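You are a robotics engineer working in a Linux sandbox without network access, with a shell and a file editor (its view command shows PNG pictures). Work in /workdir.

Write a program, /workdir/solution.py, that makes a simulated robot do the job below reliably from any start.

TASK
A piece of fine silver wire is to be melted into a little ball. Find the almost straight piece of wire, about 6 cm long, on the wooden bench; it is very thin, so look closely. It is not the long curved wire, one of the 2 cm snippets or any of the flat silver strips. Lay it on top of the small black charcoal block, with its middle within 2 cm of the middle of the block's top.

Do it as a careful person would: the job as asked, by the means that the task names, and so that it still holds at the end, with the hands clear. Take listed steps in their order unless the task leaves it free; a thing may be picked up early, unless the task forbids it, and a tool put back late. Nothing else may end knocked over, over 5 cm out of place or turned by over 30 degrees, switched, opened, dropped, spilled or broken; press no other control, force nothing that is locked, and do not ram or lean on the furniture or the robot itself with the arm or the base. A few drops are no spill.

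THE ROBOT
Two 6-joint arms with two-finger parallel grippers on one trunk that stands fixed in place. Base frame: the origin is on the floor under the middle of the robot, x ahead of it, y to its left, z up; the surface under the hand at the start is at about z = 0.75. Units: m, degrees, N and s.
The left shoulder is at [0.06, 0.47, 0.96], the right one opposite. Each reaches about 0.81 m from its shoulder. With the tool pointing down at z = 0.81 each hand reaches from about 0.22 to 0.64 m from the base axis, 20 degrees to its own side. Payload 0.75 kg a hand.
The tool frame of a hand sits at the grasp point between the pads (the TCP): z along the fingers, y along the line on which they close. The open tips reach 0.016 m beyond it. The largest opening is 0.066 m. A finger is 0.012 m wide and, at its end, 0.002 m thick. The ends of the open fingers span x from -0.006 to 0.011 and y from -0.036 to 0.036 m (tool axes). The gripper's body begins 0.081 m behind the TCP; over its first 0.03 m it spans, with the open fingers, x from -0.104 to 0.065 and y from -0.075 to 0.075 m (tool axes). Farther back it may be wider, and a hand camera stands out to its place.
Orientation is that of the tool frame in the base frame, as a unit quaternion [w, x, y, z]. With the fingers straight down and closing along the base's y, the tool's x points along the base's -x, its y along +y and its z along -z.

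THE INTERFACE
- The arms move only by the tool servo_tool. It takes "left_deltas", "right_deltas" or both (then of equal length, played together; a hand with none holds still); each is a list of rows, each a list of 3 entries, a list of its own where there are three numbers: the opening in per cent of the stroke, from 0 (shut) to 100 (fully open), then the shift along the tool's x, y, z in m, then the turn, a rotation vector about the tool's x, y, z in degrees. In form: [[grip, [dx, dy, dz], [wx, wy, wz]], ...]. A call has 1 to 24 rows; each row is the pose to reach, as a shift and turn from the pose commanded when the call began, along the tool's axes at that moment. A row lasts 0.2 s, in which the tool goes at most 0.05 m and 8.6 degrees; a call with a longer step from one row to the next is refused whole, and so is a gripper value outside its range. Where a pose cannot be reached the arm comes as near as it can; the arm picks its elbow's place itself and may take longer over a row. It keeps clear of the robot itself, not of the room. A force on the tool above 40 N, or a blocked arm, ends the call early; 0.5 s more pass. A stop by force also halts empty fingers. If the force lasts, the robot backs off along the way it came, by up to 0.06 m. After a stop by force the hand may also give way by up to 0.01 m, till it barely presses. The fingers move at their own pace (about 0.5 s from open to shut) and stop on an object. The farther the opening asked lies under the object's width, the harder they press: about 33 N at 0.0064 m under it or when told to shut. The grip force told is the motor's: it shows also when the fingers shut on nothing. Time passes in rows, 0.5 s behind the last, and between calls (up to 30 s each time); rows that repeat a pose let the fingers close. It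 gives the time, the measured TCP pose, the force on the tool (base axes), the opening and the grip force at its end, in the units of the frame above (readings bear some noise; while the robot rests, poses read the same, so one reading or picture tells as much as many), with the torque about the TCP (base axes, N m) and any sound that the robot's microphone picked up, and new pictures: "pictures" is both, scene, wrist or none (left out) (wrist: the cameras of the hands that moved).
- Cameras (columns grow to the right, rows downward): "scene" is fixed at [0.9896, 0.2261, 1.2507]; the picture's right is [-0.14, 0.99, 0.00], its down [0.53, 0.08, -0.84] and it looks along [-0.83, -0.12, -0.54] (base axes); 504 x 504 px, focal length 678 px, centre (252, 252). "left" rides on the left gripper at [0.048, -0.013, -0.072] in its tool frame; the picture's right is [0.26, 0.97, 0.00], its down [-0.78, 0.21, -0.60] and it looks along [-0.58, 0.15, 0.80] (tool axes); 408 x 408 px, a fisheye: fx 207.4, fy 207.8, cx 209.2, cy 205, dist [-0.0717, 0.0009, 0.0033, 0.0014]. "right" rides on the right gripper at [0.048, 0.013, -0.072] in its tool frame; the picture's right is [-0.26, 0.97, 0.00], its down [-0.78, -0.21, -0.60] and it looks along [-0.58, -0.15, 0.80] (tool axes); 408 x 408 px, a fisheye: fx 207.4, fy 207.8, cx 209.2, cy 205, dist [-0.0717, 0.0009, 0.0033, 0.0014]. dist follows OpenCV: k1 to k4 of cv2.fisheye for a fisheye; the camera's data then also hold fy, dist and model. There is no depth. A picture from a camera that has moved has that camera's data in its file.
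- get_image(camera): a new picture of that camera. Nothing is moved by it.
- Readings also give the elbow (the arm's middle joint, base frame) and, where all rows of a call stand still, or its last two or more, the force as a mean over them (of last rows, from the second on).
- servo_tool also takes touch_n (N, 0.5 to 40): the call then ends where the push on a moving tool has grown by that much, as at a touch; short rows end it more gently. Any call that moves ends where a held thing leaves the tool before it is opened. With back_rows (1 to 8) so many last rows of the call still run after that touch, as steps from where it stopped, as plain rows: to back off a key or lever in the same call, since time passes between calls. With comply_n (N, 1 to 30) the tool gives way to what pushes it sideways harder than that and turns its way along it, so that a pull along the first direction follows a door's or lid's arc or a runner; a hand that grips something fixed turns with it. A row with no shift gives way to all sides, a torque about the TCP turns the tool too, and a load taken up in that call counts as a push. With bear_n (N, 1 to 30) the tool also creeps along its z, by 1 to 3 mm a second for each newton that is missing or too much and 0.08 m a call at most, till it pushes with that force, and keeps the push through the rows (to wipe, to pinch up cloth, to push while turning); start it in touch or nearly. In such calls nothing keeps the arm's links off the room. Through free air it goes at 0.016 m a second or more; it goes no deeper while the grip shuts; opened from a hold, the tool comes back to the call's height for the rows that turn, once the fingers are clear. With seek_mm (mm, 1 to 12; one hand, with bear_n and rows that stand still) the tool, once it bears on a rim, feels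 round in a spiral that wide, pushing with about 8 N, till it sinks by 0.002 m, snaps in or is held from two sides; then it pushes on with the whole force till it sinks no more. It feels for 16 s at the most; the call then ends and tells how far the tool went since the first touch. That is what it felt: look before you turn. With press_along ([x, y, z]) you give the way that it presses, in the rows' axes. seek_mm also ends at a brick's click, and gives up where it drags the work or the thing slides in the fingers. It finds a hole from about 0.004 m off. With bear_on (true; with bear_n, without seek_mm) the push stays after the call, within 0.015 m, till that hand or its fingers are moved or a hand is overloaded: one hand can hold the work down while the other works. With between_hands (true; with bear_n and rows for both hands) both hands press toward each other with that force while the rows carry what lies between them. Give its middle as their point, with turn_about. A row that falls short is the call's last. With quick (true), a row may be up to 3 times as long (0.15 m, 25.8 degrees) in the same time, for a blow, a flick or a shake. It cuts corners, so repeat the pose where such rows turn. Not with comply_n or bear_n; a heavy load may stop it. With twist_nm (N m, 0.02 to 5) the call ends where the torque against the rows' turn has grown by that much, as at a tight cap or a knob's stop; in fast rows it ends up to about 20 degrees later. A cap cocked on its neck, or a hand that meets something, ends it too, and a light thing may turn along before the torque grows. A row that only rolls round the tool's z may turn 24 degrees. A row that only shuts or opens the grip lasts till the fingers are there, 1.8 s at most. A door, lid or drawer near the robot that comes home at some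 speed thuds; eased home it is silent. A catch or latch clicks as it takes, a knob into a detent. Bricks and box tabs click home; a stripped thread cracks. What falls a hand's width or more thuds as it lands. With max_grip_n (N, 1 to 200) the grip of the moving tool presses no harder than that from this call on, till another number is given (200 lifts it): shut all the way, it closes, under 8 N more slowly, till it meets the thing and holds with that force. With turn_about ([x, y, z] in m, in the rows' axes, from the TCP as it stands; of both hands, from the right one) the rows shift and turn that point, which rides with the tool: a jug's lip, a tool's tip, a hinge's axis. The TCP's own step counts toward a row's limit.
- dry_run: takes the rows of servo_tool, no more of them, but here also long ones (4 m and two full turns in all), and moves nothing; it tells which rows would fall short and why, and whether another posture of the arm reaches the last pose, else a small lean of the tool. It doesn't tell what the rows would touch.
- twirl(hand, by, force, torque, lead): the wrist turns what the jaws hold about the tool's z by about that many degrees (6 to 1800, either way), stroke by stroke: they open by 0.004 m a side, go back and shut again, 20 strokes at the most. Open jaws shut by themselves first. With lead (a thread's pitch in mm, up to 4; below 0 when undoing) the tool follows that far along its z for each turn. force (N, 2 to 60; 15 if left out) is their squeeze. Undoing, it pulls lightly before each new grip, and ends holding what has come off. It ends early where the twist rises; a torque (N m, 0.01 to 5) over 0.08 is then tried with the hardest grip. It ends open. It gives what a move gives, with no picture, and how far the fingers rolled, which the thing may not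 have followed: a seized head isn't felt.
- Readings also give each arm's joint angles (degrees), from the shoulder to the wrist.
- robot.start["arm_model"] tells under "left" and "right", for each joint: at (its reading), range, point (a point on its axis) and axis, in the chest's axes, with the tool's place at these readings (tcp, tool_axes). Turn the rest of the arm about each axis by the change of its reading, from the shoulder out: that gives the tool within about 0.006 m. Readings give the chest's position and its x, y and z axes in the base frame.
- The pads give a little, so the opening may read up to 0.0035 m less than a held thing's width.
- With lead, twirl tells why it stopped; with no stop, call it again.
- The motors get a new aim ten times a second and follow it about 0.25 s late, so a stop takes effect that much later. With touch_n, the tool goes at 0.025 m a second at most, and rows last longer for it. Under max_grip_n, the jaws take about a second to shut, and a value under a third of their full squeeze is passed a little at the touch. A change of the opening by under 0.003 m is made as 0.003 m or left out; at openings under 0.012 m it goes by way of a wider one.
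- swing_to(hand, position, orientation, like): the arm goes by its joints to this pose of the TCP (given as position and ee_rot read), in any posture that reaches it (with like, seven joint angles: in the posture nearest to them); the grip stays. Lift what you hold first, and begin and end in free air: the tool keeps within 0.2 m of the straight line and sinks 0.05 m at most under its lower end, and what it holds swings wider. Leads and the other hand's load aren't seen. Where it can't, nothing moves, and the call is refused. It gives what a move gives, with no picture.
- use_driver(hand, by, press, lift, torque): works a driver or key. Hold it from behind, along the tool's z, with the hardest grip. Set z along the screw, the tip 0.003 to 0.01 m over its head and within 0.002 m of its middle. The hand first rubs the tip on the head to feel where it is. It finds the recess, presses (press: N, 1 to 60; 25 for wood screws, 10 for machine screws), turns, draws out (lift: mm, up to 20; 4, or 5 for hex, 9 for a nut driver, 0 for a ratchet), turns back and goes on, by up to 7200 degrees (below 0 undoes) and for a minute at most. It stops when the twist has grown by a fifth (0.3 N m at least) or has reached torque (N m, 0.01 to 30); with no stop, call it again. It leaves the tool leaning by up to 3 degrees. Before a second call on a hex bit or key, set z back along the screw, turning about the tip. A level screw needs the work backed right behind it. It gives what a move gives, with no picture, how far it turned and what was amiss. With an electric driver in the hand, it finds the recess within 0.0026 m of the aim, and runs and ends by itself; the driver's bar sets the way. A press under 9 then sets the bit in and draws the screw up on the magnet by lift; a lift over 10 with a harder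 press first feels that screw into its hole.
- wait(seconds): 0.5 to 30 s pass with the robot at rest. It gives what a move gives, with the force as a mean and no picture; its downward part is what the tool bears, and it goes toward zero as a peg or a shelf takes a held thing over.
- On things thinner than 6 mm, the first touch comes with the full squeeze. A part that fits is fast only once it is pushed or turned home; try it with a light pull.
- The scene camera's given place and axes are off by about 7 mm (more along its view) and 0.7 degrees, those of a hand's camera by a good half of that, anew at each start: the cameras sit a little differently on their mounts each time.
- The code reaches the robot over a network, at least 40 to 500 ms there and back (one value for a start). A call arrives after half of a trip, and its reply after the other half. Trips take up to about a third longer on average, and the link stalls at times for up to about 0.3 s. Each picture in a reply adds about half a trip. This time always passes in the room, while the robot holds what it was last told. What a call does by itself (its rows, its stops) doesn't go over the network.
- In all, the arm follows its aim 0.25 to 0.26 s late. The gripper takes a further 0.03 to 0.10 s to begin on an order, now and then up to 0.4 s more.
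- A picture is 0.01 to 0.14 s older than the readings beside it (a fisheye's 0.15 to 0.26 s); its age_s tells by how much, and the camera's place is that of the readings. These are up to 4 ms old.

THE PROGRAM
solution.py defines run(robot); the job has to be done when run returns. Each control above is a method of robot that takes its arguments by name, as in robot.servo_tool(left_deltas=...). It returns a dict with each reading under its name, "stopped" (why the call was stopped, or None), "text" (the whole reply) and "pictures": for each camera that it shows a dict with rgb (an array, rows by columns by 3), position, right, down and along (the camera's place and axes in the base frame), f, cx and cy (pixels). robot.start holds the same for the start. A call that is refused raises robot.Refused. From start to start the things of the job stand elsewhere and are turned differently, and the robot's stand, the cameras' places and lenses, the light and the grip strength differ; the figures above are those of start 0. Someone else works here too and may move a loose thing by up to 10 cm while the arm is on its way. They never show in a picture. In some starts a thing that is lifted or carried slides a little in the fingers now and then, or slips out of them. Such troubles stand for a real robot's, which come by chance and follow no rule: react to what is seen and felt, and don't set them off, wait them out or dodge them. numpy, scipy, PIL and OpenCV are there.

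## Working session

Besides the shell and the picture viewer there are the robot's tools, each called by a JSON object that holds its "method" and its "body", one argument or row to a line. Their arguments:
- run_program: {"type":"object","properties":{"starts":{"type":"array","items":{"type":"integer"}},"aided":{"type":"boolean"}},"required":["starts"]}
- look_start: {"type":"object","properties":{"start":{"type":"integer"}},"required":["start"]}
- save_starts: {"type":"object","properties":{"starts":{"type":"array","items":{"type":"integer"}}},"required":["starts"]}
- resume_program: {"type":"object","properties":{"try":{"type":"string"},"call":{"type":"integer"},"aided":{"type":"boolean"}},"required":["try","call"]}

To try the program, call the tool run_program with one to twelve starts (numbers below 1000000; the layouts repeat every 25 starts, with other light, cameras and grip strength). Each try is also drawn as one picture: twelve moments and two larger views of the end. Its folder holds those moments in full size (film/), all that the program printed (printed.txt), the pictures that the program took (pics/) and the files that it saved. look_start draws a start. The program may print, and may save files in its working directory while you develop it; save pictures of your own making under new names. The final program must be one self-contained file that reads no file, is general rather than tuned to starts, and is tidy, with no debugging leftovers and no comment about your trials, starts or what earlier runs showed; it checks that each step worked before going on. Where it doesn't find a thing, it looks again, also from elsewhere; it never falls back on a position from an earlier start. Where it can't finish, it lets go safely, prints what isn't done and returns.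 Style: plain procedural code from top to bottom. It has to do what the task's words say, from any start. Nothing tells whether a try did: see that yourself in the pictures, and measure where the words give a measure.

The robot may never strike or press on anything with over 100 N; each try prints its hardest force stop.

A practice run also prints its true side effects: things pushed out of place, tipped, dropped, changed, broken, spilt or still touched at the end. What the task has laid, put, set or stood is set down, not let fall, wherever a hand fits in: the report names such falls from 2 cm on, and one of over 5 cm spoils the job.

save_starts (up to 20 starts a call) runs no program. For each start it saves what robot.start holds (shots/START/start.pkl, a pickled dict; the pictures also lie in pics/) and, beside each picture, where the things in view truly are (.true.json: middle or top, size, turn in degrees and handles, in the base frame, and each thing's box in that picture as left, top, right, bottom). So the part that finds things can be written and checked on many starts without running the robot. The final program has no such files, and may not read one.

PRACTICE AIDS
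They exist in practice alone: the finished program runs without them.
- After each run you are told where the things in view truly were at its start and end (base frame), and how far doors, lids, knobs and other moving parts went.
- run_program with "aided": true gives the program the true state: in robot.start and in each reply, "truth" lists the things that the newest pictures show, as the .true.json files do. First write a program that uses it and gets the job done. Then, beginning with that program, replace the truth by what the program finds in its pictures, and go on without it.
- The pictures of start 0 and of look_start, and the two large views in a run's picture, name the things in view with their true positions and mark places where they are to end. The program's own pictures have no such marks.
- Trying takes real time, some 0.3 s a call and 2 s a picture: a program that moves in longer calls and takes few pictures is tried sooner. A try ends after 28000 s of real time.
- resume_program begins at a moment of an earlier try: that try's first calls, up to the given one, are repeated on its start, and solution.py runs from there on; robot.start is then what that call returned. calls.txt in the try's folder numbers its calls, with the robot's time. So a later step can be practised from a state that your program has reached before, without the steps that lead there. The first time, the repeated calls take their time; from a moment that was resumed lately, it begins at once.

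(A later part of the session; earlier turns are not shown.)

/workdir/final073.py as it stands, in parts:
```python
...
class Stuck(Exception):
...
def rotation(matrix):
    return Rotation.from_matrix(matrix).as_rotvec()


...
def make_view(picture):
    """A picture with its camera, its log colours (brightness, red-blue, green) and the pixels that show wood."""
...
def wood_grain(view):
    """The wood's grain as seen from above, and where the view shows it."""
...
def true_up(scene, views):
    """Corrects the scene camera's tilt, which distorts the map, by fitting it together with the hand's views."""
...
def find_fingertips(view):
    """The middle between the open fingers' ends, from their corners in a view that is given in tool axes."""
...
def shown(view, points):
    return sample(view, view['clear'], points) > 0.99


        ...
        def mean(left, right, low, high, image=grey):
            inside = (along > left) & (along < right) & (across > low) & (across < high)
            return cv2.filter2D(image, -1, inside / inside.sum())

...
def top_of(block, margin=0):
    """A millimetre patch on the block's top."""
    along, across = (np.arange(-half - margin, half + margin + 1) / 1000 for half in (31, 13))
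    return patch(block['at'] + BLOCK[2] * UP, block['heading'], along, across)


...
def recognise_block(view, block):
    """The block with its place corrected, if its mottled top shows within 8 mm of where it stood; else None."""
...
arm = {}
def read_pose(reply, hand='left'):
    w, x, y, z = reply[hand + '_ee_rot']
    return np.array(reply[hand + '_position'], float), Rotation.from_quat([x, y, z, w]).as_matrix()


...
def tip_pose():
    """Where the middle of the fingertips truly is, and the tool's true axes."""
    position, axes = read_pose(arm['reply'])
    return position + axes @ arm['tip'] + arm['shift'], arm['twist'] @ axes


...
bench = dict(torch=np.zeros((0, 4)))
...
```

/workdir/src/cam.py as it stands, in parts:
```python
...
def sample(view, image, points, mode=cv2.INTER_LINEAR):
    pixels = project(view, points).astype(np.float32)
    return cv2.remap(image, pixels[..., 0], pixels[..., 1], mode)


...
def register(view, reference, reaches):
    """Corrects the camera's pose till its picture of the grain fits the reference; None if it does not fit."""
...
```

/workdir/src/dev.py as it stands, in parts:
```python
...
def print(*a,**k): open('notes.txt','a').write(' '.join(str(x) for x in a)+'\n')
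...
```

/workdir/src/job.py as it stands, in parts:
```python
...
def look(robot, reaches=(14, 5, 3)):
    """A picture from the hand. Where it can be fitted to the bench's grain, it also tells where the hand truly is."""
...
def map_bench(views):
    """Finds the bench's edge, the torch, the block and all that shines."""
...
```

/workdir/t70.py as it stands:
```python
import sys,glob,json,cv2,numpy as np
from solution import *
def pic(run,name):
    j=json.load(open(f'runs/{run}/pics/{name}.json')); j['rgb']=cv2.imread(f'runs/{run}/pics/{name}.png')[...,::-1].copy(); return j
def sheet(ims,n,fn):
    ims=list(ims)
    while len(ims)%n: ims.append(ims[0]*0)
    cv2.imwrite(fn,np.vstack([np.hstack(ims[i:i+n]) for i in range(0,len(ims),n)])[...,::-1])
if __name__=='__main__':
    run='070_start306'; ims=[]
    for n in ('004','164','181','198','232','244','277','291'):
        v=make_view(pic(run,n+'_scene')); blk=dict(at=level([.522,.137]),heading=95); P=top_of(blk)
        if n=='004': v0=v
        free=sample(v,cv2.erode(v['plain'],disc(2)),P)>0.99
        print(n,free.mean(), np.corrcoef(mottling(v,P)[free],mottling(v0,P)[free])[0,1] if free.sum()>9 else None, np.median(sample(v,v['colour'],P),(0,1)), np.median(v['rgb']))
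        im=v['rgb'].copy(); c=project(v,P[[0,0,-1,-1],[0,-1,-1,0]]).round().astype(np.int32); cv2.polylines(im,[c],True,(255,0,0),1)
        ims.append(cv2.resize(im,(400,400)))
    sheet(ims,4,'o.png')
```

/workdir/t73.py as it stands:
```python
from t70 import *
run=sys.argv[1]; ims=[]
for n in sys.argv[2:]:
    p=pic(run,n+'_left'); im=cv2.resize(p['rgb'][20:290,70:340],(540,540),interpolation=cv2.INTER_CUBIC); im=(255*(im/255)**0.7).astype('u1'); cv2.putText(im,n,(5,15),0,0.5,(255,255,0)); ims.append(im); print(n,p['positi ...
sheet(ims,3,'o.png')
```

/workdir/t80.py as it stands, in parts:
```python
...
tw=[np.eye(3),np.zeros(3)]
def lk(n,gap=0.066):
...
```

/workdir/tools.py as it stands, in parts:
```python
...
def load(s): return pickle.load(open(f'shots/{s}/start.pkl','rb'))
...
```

View /workdir/o.png

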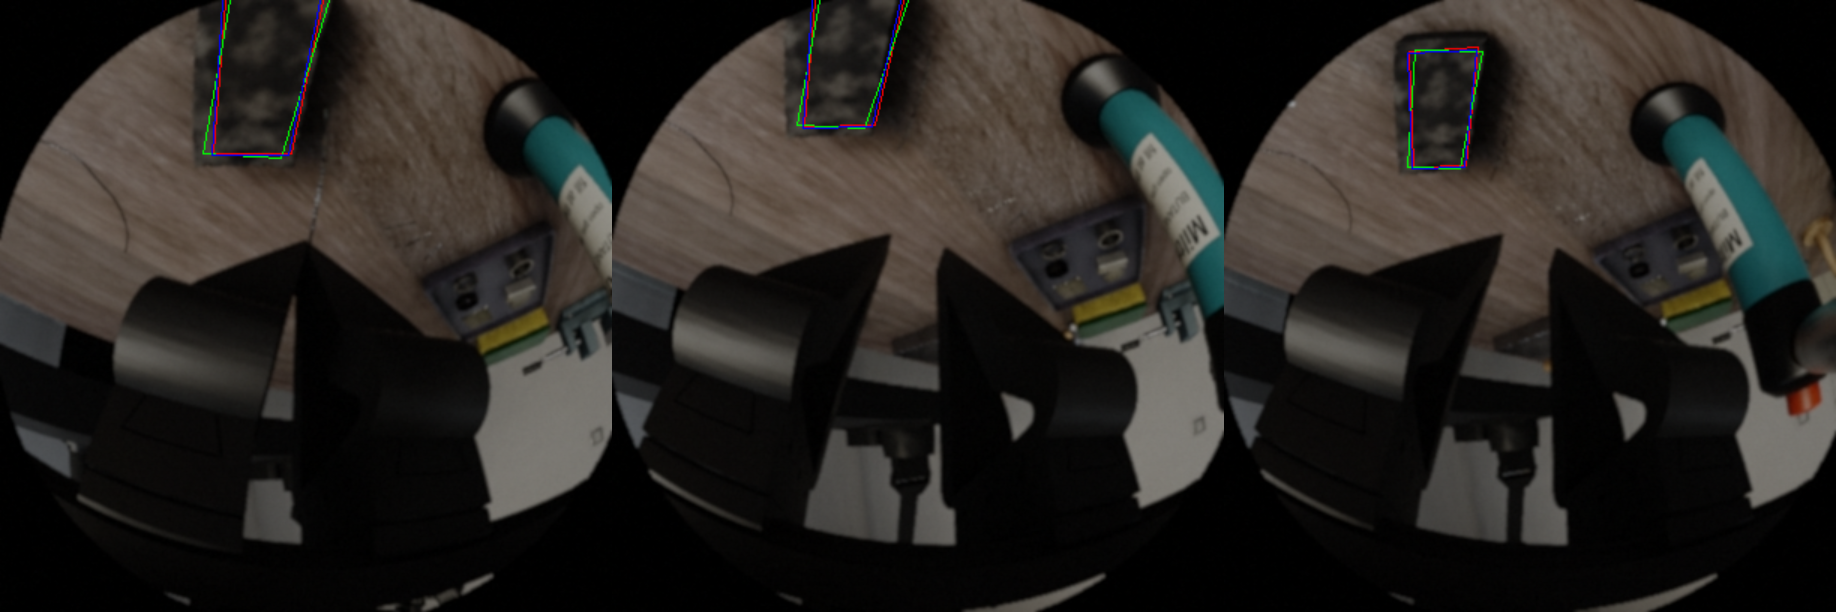

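```bash
cd /workdir; sed -n 1,107p src/cam.py; cat > t81.py <<'E'
from t80 import *
import pickle
b,blocks=pickle.load(open('b421.pkl','rb')); bench.update(b); blk=blocks[2]
for n,gap in (('643',0),('628',.066),('648',0),('658',0.018),('660',0.018)):
    tw[0]=np.eye(3); tw[1]=np.array([0,-0.005,0.005]); v=lk(n,gap)
    for d in ([0.006,0.03,0],[0,0.03,0],[0,0.02,0],[0,0.04,0],[0.01,0.025,0]):
        w=dict(v,at=v['at']+d); f=register(w,bench['grain'],(14,5,3)); g=f or register(w,bench['grain'],(35,12,5,3))
        u=g or w
        r=recognise_block(u,blk); P=top_of(r or blk); s=shown(u,P)
        print('  ',d,bool(f),bool(g),np.round(u['at']-v['at'],3),bool(r),'wood %.2f'%(sample(u,u['wood'],P)[s].mean() if s.any() else -1))
E
time python3 t81.py
```

```text
# ---------------------------------------------------------------- cameras

def make_view(picture):
    """A picture with its camera, its log colours (brightness, red-blue, green) and the pixels that show wood."""
    axes = Rotation.from_matrix(np.array([picture['right'], picture['down'], picture['along']], float).T).as_matrix()
    view = dict(rgb=np.asarray(picture['rgb']), at=np.array(picture['position'], float), axes=axes,
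                f=np.array([picture['f'], picture.get('fy', picture['f'])]),
                c=np.array([picture['cx'], picture['cy']]) - 0.5,
                dist=np.array(picture['dist']) if picture.get('model') == 'fisheye' else None)
    view['told'] = view['at']
    logs = np.log(blur(view['rgb'].astype(np.float32), 0.8) + 4)
    view['colour'] = np.dstack([logs.mean(2), logs[..., 0] - logs[..., 2], logs[..., 1] - logs[..., ::2].mean(2)])
    places = MAP[70:380:4, 170:490:4]
    off_centre = np.linalg.norm(project(view, places) - view['c'], axis=2)
    middle = sample(view, view['colour'], places)[off_centre < max(view['c'][1] - 5, np.percentile(off_centre, 1))]
    view['colour'] -= np.median(middle[middle[:, 0] > np.percentile(middle[:, 0], 90) - 0.7], 0)
    view['light'] = np.log(view['rgb'].astype(np.float32).mean(2) + 6)
    view['plain'] = (np.abs(view['colour']) < [0.9, 0.3, 0.1]).all(2).astype(np.float32)
    view['clear'] = np.pad(np.ones(np.array(logs.shape[:2]) - 4, np.float32), 2)
    view['wood'] = (np.abs(view['colour']) < [0.5, 0.3, 0.08]).all(2).astype(np.float32)
    return view


def project(view, points):
    local = (points - view['at']) @ view['axes']
    radius = np.hypot(local[..., 0], local[..., 1]) + 1e-9
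    angle = np.arctan2(radius, local[..., 2])
    if view['dist'] is None:
        spread = np.tan(np.minimum(angle, 1.4))
    else:
        spread = angle * np.polyval(np.r_[view['dist'][::-1], 1], np.minimum(angle, 1.6) ** 2)
    return local[..., :2] * (spread / radius)[..., None] * view['f'] + view['c']


def sample(view, image, points, mode=cv2.INTER_LINEAR):
    pixels = project(view, points).astype(np.float32)
    return cv2.remap(image, pixels[..., 0], pixels[..., 1], mode)


def pixel_size(view, points):
    """How much of the bench one pixel covers there."""
    offset = points - view['at']
    return (offset ** 2).sum(-1) / np.abs(offset[..., 2]) / view['f'][0]


def wood_grain(view):
    """The wood's grain as seen from above, and where the view shows it."""
    seen = sample(view, cv2.erode(view['wood'], disc(2)), MAP) > 0.99
    coarsest = 0.008 if view['dist'] is None else 0.0035
    seen = (seen & (pixel_size(view, MAP) < coarsest)).astype(np.float32)
    light = sample(view, view['colour'][..., 0], MAP)

    def smooth(image, sigma):
        return blur(image * seen, sigma) / (blur(seen, sigma) + 1e-4)

    grain = smooth(light, 1) - smooth(light, 5)
    return np.clip(grain / np.sqrt(smooth(grain ** 2, 8) + 1e-5), -2, 2) * seen, seen


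def match_grain(view, reference, reach):
    """Patches of the view's grain: where they seem to be, where the reference has them, and how sharply."""
    grain, seen = wood_grain(view)
    half = 24 if reach > 8 else 16
    wide, matches = half + reach, []
    for i in range(wide, grain.shape[0] - wide, 16):
        for j in range(wide, grain.shape[1] - wide, 16):
            box = np.s_[i - half:i + half + 1, j - half:j + half + 1]
            if seen[box].mean() < 0.6 or reference[1][box].mean() < 0.5:
                continue
            around = reference[0][i - wide:i + wide + 1, j - wide:j + wide + 1]
            fit = cv2.matchTemplate(around, grain[box], cv2.TM_CCORR)
            fit /= np.sqrt((grain[box] ** 2).sum() * grain[box].size * 0.8)
            a, b = np.unravel_index(fit.argmax(), fit.shape)
            if fit[a, b] < 0.3 or min(a, b) == 0 or max(a, b) == 2 * reach:
                continue
            before, after = np.array([fit[a - 1, b], fit[a, b - 1]]), np.array([fit[a + 1, b], fit[a, b + 1]])
            peak = 2 * fit[a, b] - before - after + 1e-6
            shift = np.array([a, b]) - reach + (after - before) / 2 / peak
            matches.append(np.r_[MAP[i, j], MAP[i, j, :2] + shift / 1000, np.sqrt(peak) * fit[a, b]])
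    return np.array(matches)


def register(view, reference, reaches):
    """Corrects the camera's pose till its picture of the grain fits the reference; None if it does not fit."""
    view, at, axes, change = dict(view), view['at'], view['axes'], np.zeros(6)
    for reach in reaches:
        matches = match_grain(view, reference, reach)
        if len(matches) < 8:
            return None
        local = (matches[:, :3] - view['at']) @ view['axes']
        weight = matches[:, 5:] / np.median(matches[:, 5:])

        def misses(x):
            rays, eye = local @ (turn(x[3:]) @ axes).T, at + x[:3]
            return eye[:2] + rays[:, :2] * ((BENCH_Z - eye[2]) / rays[:, 2:]) - matches[:, 3:5]

        for scale in (reach * 0.0004, reach * 0.0002, max(reach * 0.0001, 0.0005)):
            change = least_squares(lambda x: np.r_[(misses(x) * weight).ravel() / scale, x[:3] / 0.015, x[3:] / 0.08],
                                   change, loss='cauchy', x_scale=[0.01] * 3 + [0.05] * 3).x
        view['at'], view['axes'] = at + change[:3], turn(change[3:]) @ axes
    agree = np.linalg.norm(misses(change), axis=1) < 0.0015
    view['agree'] = (int(agree.sum()), len(agree))  # dev
    return view if agree.sum() >= 8 and agree.mean() > 0.5 else None


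['position', 'right', 'down', 'along', 'f', 'cx', 'cy', 'fy', 'dist', 'model', 'age_s']
643 [0.296 0.114 0.783] True [ 0.002 -0.004 -0.003]
   [0.006, 0.03, 0] True True [0.    0.015 0.   ] False wood -1.00
   [0, 0.03, 0] True True [-0.001  0.011  0.   ] False wood -1.00
   [0, 0.02, 0] True True [ 0.001  0.011 -0.001] False wood -1.00
   [0, 0.04, 0] True True [0.003 0.025 0.001] False wood -1.00
   [0.01, 0.025, 0] True True [0.    0.014 0.   ] False wood -1.00
628 [0.275 0.104 0.786] True [ 0.004 -0.003 -0.004]
   [0.006, 0.03, 0] True True [ 0.001  0.014 -0.001] False wood -1.00
   [0, 0.03, 0] True True [-0.007  0.011  0.003] False wood -1.00
   [0, 0.02, 0] True True [-0.003  0.011  0.003] False wood -1.00
   [0, 0.04, 0] False True [-0.004  0.012  0.003] False wood -1.00
   [0.01, 0.025, 0] True True [-0.003  0.011  0.003] False wood -1.00
648 [0.468 0.056 0.787] True [-0.002 -0.005  0.008]
   [0.006, 0.03, 0] False True [-0.  0. -0.] True wood 0.26
   [0, 0.03, 0] False True [-0. -0.  0.] True wood 0.26
   [0, 0.02, 0] False True [-0.  0. -0.] True wood 0.26
   [0, 0.04, 0] True True [-0.002  0.043 -0.008] False wood 0.79
   [0.01, 0.025, 0] True True [-0.001  0.019 -0.001] False wood 0.27
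658 [0.478 0.049 0.808] True [-0.002 -0.004  0.009]
   [0.006, 0.03, 0] True True [-0.002  0.037  0.001] False wood 0.52
   [0, 0.03, 0] True True [0.001 0.02  0.004] False wood 0.22
   [0, 0.02, 0] True True [ 0.003 -0.001  0.005] True wood 0.27
   [0, 0.04, 0] True True [-0.001  0.033 -0.002] False wood 0.57
   [0.01, 0.025, 0] True True [-0.001  0.022 -0.002] False wood 0.22
660 [0.502 0.067 0.821] True [ 0.002 -0.006  0.013]
   [0.006, 0.03, 0] True True [ 0.001  0.034 -0.003] False wood 0.40
   [0, 0.03, 0] True True [-0.001  0.036 -0.002] False wood 0.49
   [0, 0.02, 0] True True [-0.001  0.02  -0.002] False wood 0.28
   [0, 0.04, 0] True True [-0.006  0.047 -0.006] False wood 0.69
   [0.01, 0.025, 0] True True [ 0.001  0.033 -0.002] False wood 0.39
real	0m18.524s
user	0m16.910s
sys	0m2.032s
```

{"method": "save_starts", "body": {
  "starts": [421]
}}

```text
shots/421: start.pkl, pics/000_scene.true.json, pics/000_right.true.json, pics/000_left.true.json
```

```bash
cd /workdir; nproc; cat > t82.py <<'E'
from t70 import *
import pickle,os,solution as S
run=sys.argv[1]; st=run.split('start')[1]
start=pickle.load(open(f'shots/{st}/start.pkl','rb'))
p0,a0=read_pose(start); v0=make_view(start['pictures']['left']); M=a0.T@v0['axes']; T=a0.T@(v0['at']-p0)
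names=sorted(os.path.basename(f)[:-4] for f in glob.glob(f'runs/{run}/pics/*.png') if '000_' not in f)
class R:
    def get_image(s,camera):
        return dict(pictures={camera:s.p})
r=R()
def setp(n,gap=0.066):
    r.p=pic(run,n); v=make_view(r.p); axes=v['axes']@M.T; pos=v['at']-axes@T
    q=Rotation.from_matrix(axes).as_quat(); arm['reply']=dict(left_position=pos,left_ee_rot=[q[3],*q[:3]],left_finger_gap=gap); return v,pos,axes
arm.update(tip=np.array([0.004,0,0.015]),shift=np.zeros(3),twist=np.eye(3))
bench['scene']=make_view(pic(run,'003_scene')); bench['grain']=wood_grain(bench['scene'])
v,pos,axes=setp('005_left'); tip,miss=find_fingertips(dict(v,at=axes.T@(v['at']-pos),axes=axes.T@v['axes'])); print(tip,miss); arm['tip']=tip
surveys={'009':('044',None),'348':('374','375'),'500':('527','528')}
views=None; keep={}
for n in names:
    k=n[:3]
    if 'scene' in n or k=='005': continue
    if k in surveys: views=[]; end,sc=surveys[k]
    setp(n,0 if k in('643','648') else 0.018 if k>'650' else 0.066)
    v=look(r,(25,10,4)) if views is not None else look(r)
    print(k,v['fitted'],np.round(arm['shift']*1000),np.round(np.degrees(rotation(arm['twist'])),1),np.round(tip_pose()[0]*1000),flush=True)
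    if views is not None:
        if v['fitted']: views.append(v)
        if k==end:
            if sc: bench['scene']=dict(make_view(pic(run,sc+'_scene')),at=bench['scene']['at'],axes=bench['scene']['axes'])
            else: bench['scene'],*views=true_up(bench['scene'],views)
            map_bench(views); b=bench['block']; print('BLOCK',b['at'],b['heading'],b['score'],len(views)); keep['views'+k]=views; keep['bench'+k]=dict(bench); views=None
    if k>'640':
        keep[k]=v; x=recognise_block(v,bench['block']); print('  rec',x and x['at'])
pickle.dump((bench,keep),open('c421.pkl','wb'))
E
time python3 t82.py 073_start421
```

```text
2
[ 0.00278907 -0.0047334   0.02071398] 0.307709000307824
009 True [-5. -0.  4.] [ -1.1  -1.3 -10.5] [414.  47. 944.]
015 False [-5. -0.  4.] [ -1.1  -1.3 -10.5] [574. 132. 939.]
020 True [-38.  -6.  -3.] [ 0.8 -8.3 -4.8] [437. 236. 936.]
025 False [-38.  -6.  -3.] [ 0.8 -8.3 -4.8] [488. 176. 854.]
030 True [-19.  -5.  -8.] [-3.3 -2.6 -0.8] [456.  67. 848.]
035 False [-19.  -5.  -8.] [-3.3 -2.6 -0.8] [348.   6. 849.]
039 True [-6. -4.  1.] [-4.5  2.2 -0.7] [371.  90. 860.]
044 False [-6. -4.  1.] [-4.5  2.2 -0.7] [350. 168. 858.]
BLOCK [0.483 0.097 0.75 ] 50 0.4014715850353241 4
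048 True [-7. -4.  5.] [-2.6  1.7 -0.7] [333. 160. 780.]
050 True [-7. -3.  4.] [-2.4  1.6 -0.2] [323. 170. 785.]
053 True [-8. -3.  5.] [-2.2  1.9 -0.6] [317. 150. 780.]
055 True [-8. -3.  5.] [-2.4  2.  -0.6] [324. 141. 783.]
057 True [-7. -3.  4.] [-2.5  2.  -0.5] [327. 161. 796.]
060 True [-7. -3.  5.] [-2.3  2.  -0.5] [314. 154. 792.]
065 True [ -7. -23.  10.] [6.1 5.5 4.3] [313. 140. 788.]
068 True [ -7. -28.   9.] [9.4 5.1 6.1] [313. 155. 794.]
076 True [-2.  8.  5.] [-3.9  3.8 -1.4] [385.  31. 945.]
081 True [-27.   2.  -7.] [-3.9 -2.7 -1. ] [520. 106. 934.]
085 True [-6.  2. -8.] [-5.1  1.6 -0.7] [430. 217. 933.]
090 True [-13. -10.  -4.] [-1.8  0.5 -0.3] [477. 155. 853.]
094 True [-12.  -4.  -7.] [-2.6 -1.2 -0.4] [441.  82. 841.]
097 True [-5.  3.  9.] [-3.8  2.9 -1.5] [357.  13. 859.]
101 True [-2. -1.  3.] [-4.   2.8 -0.4] [374.  89. 864.]
105 True [-5. -1.  2.] [-3.8  2.3 -0.7] [352. 168. 860.]
110 True [-8. -3.  5.] [-2.1  1.9 -0.4] [318. 148. 785.]
114 True [-2. -3.  4.] [-2.6  2.2 -0.4] [326. 143. 783.]
121 True [-3.  9.  6.] [-4.3  3.7 -1.4] [384.  27. 948.]
127 True [-25.  -1.  -4.] [-3.3 -2.3 -1. ] [534. 115. 915.]
131 True [-15.  -5.  -9.] [-3.8 -1.5 -0.7] [462. 191. 925.]
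135 True [-14. -10.  -4.] [-2.3 -0.3 -0.2] [476. 168. 842.]
138 True [-11.  -3.  -7.] [-2.6 -1.1 -0.5] [435.  81. 840.]
141 True [-5.  4. 10.] [-4.3  2.7 -1.5] [356.  12. 860.]
145 True [-2. -1.  4.] [-4.   2.9 -0.4] [365.  83. 856.]
149 True [-5. -1.  3.] [-3.8  2.2 -0.7] [349. 166. 860.]
154 True [-8. -3.  5.] [-2.7  1.8 -0.9] [318. 148. 785.]
158 True [-2. -3.  5.] [-2.6  2.3 -0.4] [327. 143. 783.]
160 True [-3. -3.  5.] [-2.6  2.4 -0.4] [326. 126. 785.]
167 True [-1.  4.  6.] [-3.1  4.1 -1.1] [392.  24. 947.]
172 True [-27.  -2.  -3.] [-3.1 -2.9 -1. ] [538. 114. 920.]
176 True [-18.  -6. -10.] [-3.6 -1.8 -0.9] [463. 190. 919.]
179 True [-14. -11.  -3.] [-1.6 -0.  -0.2] [479. 166. 848.]
182 True [-12.  -3.  -7.] [-2.5 -1.1 -0.5] [434.  76. 840.]
186 True [-3.  0. 10.] [-2.9  3.8 -1.3] [341.   9. 858.]
190 True [-2. -1.  4.] [-4.   2.9 -0.4] [367.  79. 857.]
194 True [-4. -1.  3.] [-4.1  2.3 -1. ] [352. 166. 859.]
199 True [-8. -4.  6.] [-2.4  1.8 -0.6] [316. 149. 782.]
202 True [-8. -3.  5.] [-2.3  2.  -0.6] [318. 143. 789.]
215 True [-9. -3.  6.] [-2.3  2.1 -0.7] [316. 116. 786.]
217 True [-9. -3.  5.] [-2.2  2.2 -0.6] [323. 112. 786.]
234 True [-10.  -4.   5.] [-0.8  2.1  0.5] [314. 113. 785.]
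248 True [-10.  -4.   5.] [-0.7  2.   0.4] [318. 111. 783.]
264 True [-9. -5.  7.] [-1.6  3.  -0.3] [313. 111. 784.]
281 True [-10.  -5.   5.] [-2.1  2.  -0.4] [287. 113. 786.]
302 True [-4. -8.  5.] [-1.8  1.5 -0.8] [255. 116. 789.]
311 True [ -5. -10.   7.] [-2.4  1.7 -0.6] [285. 106. 786.]
324 True [-14.   0.  -5.] [-1.6 -0.3  0.3] [498.  85. 776.]
326 True [-12.   0.  -4.] [-1.7  0.1  1.1] [503.  83. 780.]
348 True [-5. 11.  6.] [-5.   2.9 -1.5] [401.  31. 945.]
354 True [-24.  -2.  -4.] [-3.4 -2.  -0.9] [538. 120. 915.]
358 True [-35.   5.  -0.] [-0.8 -7.1 -6.1] [438. 205. 932.]
361 False [-35.   5.  -0.] [-0.8 -7.1 -6.1] [458. 178. 850.]
364 True [-10. -12.  -2.] [ 2.8  0.2 -0.2] [436.  64. 847.]
367 True [-4.  2. 11.] [-4.   3.3 -1.8] [346.  12. 858.]
370 True [-3.  0.  5.] [-4.1  3.  -0.6] [363.  63. 860.]
374 True [-5. -1.  2.] [-3.8  2.2 -0.6] [354. 165. 859.]
BLOCK [0.484 0.098 0.75 ] 45 0.5195386409759521 7
380 True [-10.  -8.   5.] [-2.1  2.1 -0.2] [321. 118. 781.]
382 True [-11.  -8.   4.] [-1.9  2.2  0. ] [349. 113. 782.]
385 True [-8. -5.  4.] [-2.   1.6 -0.5] [266. 149. 784.]
387 True [-7. -5.  3.] [-2.   1.4 -0.5] [266. 160. 778.]
389 True [-9. -4.  5.] [-1.9  1.7 -0.5] [266. 127. 784.]
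391 True [-9. -5.  5.] [-2.   1.8 -0.5] [277. 121. 787.]
393 True [-9. -4.  6.] [-1.7  2.1 -0.5] [260. 127. 797.]
397 True [-10.  -7.   5.] [-2.1  2.2 -0.1] [322. 103. 787.]
399 True [-10.  -7.   5.] [-1.9  2.3 -0. ] [334. 114. 788.]
414 True [-9. -6.  5.] [-2.1  1.9 -0.4] [288. 119. 787.]
425 True [-10.  -6.   6.] [-1.8  2.  -0.3] [291. 119. 784.]
444 True [-3. -9.  6.] [-2.   3.  -0.6] [256. 115. 791.]
449 True [-0. -4.  5.] [-1.8  2.2 -0.1] [275. 108. 784.]
466 True [-3. -8.  6.] [-1.9  2.8 -0.6] [248. 118. 785.]
477 True [-4. -9.  6.] [-2.5  3.  -0.1] [283. 104. 783.]
483 True [-5. -8.  5.] [-2.1  2.3 -0.4] [462.  33. 786.]
485 True [-5. -6.  5.] [-2.8  1.9  0.1] [464.  35. 788.]
500 True [-5.  9.  6.] [-4.5  3.  -1.3] [401.  29. 938.]
506 True [-19.   1.  -5.] [-4.3 -0.3 -0.6] [547. 121. 914.]
511 True [-4. -1. -7.] [-4.5  2.4 -0.7] [471. 202. 929.]
514 True [-10.  -7.  -3.] [-3.4  2.1 -0.2] [483. 169. 848.]
517 True [-7. -0.  3.] [-3.9  2.5 -0.6] [440.  77. 853.]
520 True [-5.  2. 11.] [-3.8  3.  -1.8] [345.  13. 857.]
523 True [-2. -0.  5.] [-4.   3.1 -0.6] [361.  64. 859.]
527 True [-6. -2.  2.] [-3.6  2.1 -0.7] [354. 163. 860.]
BLOCK [0.484 0.098 0.75 ] 45 0.5640045404434204 8
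533 True [-8. -6.  5.] [-1.7  1.8 -0.7] [256. 137. 783.]
535 True [-9. -4.  5.] [-1.6  1.7 -0.5] [255. 121. 789.]
537 True [-9. -5.  5.] [-1.7  1.7 -0.4] [275. 118. 783.]
539 True [-9. -4.  5.] [-1.9  1.8 -0.7] [262. 121. 795.]
542 True [-11.  -7.   5.] [-1.7  2.1 -0.2] [323.  95. 785.]
544 True [-11.  -7.   5.] [-1.9  2.1 -0.1] [338. 107. 787.]
546 True [-11.  -8.   4.] [-1.8  2.  -0. ] [351. 107. 781.]
549 True [-11.  -7.   4.] [-1.9  2.  -0. ] [337. 113. 786.]
566 True [-10.  -6.   5.] [-1.9  2.  -0.3] [293. 114. 786.]
578 True [-10.  -6.   5.] [-1.7  1.9 -0.3] [284. 114. 784.]
580 True [-10.  -7.   6.] [-1.6  2.  -0.1] [306. 105. 785.]
603 True [-3. -9.  6.] [-1.8  2.6 -0.5] [255. 114. 781.]
605 True [-3. -8.  6.] [-1.8  3.  -0.6] [248. 104. 789.]
607 True [-3. -9.  6.] [-2.   2.9 -0.4] [268.  99. 783.]
611 True [-1. -4.  5.] [-1.9  2.1 -0.2] [282. 106. 785.]
626 True [-2. -8.  6.] [-1.8  3.1 -0.6] [247. 103. 788.]
628 True [-3. -9.  6.] [-1.9  2.8 -0.5] [268.  99. 786.]
643 True [ -3. -10.   5.] [-2.   2.8 -0.2] [289. 108. 782.]
  rec None
648 True [ -5. -10.   7.] [-2.2  1.8 -0.3] [458.  46. 788.]
  rec [0.48541421 0.09658579 0.75      ]
658 True [-4. -9.  8.] [-2.2  1.7 -0.4] [468.  39. 810.]
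  rec [0.48541421 0.09658579 0.75      ]
660 True [ -5. -10.   7.] [-2.3  1.5 -0.4] [491.  56. 823.]
  rec [0.48470711 0.09729289 0.75      ]
real	1m55.084s
user	1m51.811s
sys	0m3.894s
```

```bash
cd /workdir; sed -i "s/^surveys=.*/surveys={'009':('044',None),'076':('105','106'),'121':('149','150'),'167':('194','195'),'348':('374','375'),'500':('527','528')}/" t82.py; sed -i "s/    if k>'640':/    if k>'640' or k in ('324','326','483','485'):/" t82.py; (python3 t73.py 073_start421 065 068 110 114 158 160 302 311 324 326 477 483 >/dev/null; cp o.png o2.png) ; time python3 t82.py 073_start421 > r82.txt; grep -A1 -E "BLOCK|^(32|48|6[45])" r82.txt
```

```text
BLOCK [0.483 0.097 0.75 ] 50 0.4014715850353241 4
048 True [-7. -4.  5.] [-2.6  1.7 -0.7] [333. 160. 780.]
--
BLOCK [0.482 0.101 0.75 ] 45 0.4639701545238495 8
110 True [-8. -4.  4.] [-1.8  1.6 -0.4] [318. 148. 784.]
--
BLOCK [0.485 0.099 0.75 ] 40 0.5587817430496216 8
154 True [-8. -4.  4.] [-1.8  1.6 -0.4] [318. 147. 784.]
--
BLOCK [0.484 0.099 0.75 ] 40 0.5614339709281921 8
199 True [-8. -4.  4.] [-1.8  1.5 -0.4] [316. 148. 781.]
--
324 True [-15.  -2.  -1.] [-0.5  0.1  0.9] [498.  82. 780.]
  rec None
326 True [-12.  -0.  -2.] [-2.1  1.3  0.9] [503.  83. 782.]
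  rec None
--
BLOCK [0.485 0.099 0.75 ] 40 0.5649497509002686 8
380 True [-10.  -8.   5.] [-1.6  1.9 -0.1] [321. 118. 781.]
--
483 True [-4. -8.  6.] [-2.3  1.8 -0.3] [462.  33. 788.]
  rec [0.48564279 0.09823396 0.75      ]
485 True [-5. -6.  5.] [-2.5  2.1  0.1] [464.  35. 788.]
  rec [0.48564279 0.09823396 0.75      ]
--
BLOCK [0.485 0.098 0.75 ] 40 0.5678349137306213 8
533 True [-9. -6.  5.] [-1.4  1.7 -0.5] [256. 136. 783.]
--
643 True [ -4. -10.   5.] [-1.8  2.5 -0.1] [289. 108. 781.]
  rec None
648 True [ -5. -10.   7.] [-2.2  1.8 -0.2] [457.  46. 788.]
  rec [0.48564279 0.09723396 0.75      ]
658 True [-4. -9.  8.] [-2.4  1.7 -0.2] [467.  39. 810.]
  rec [0.48564279 0.09723396 0.75      ]
real	2m6.046s
user	2m4.970s
sys	0m3.223s
```

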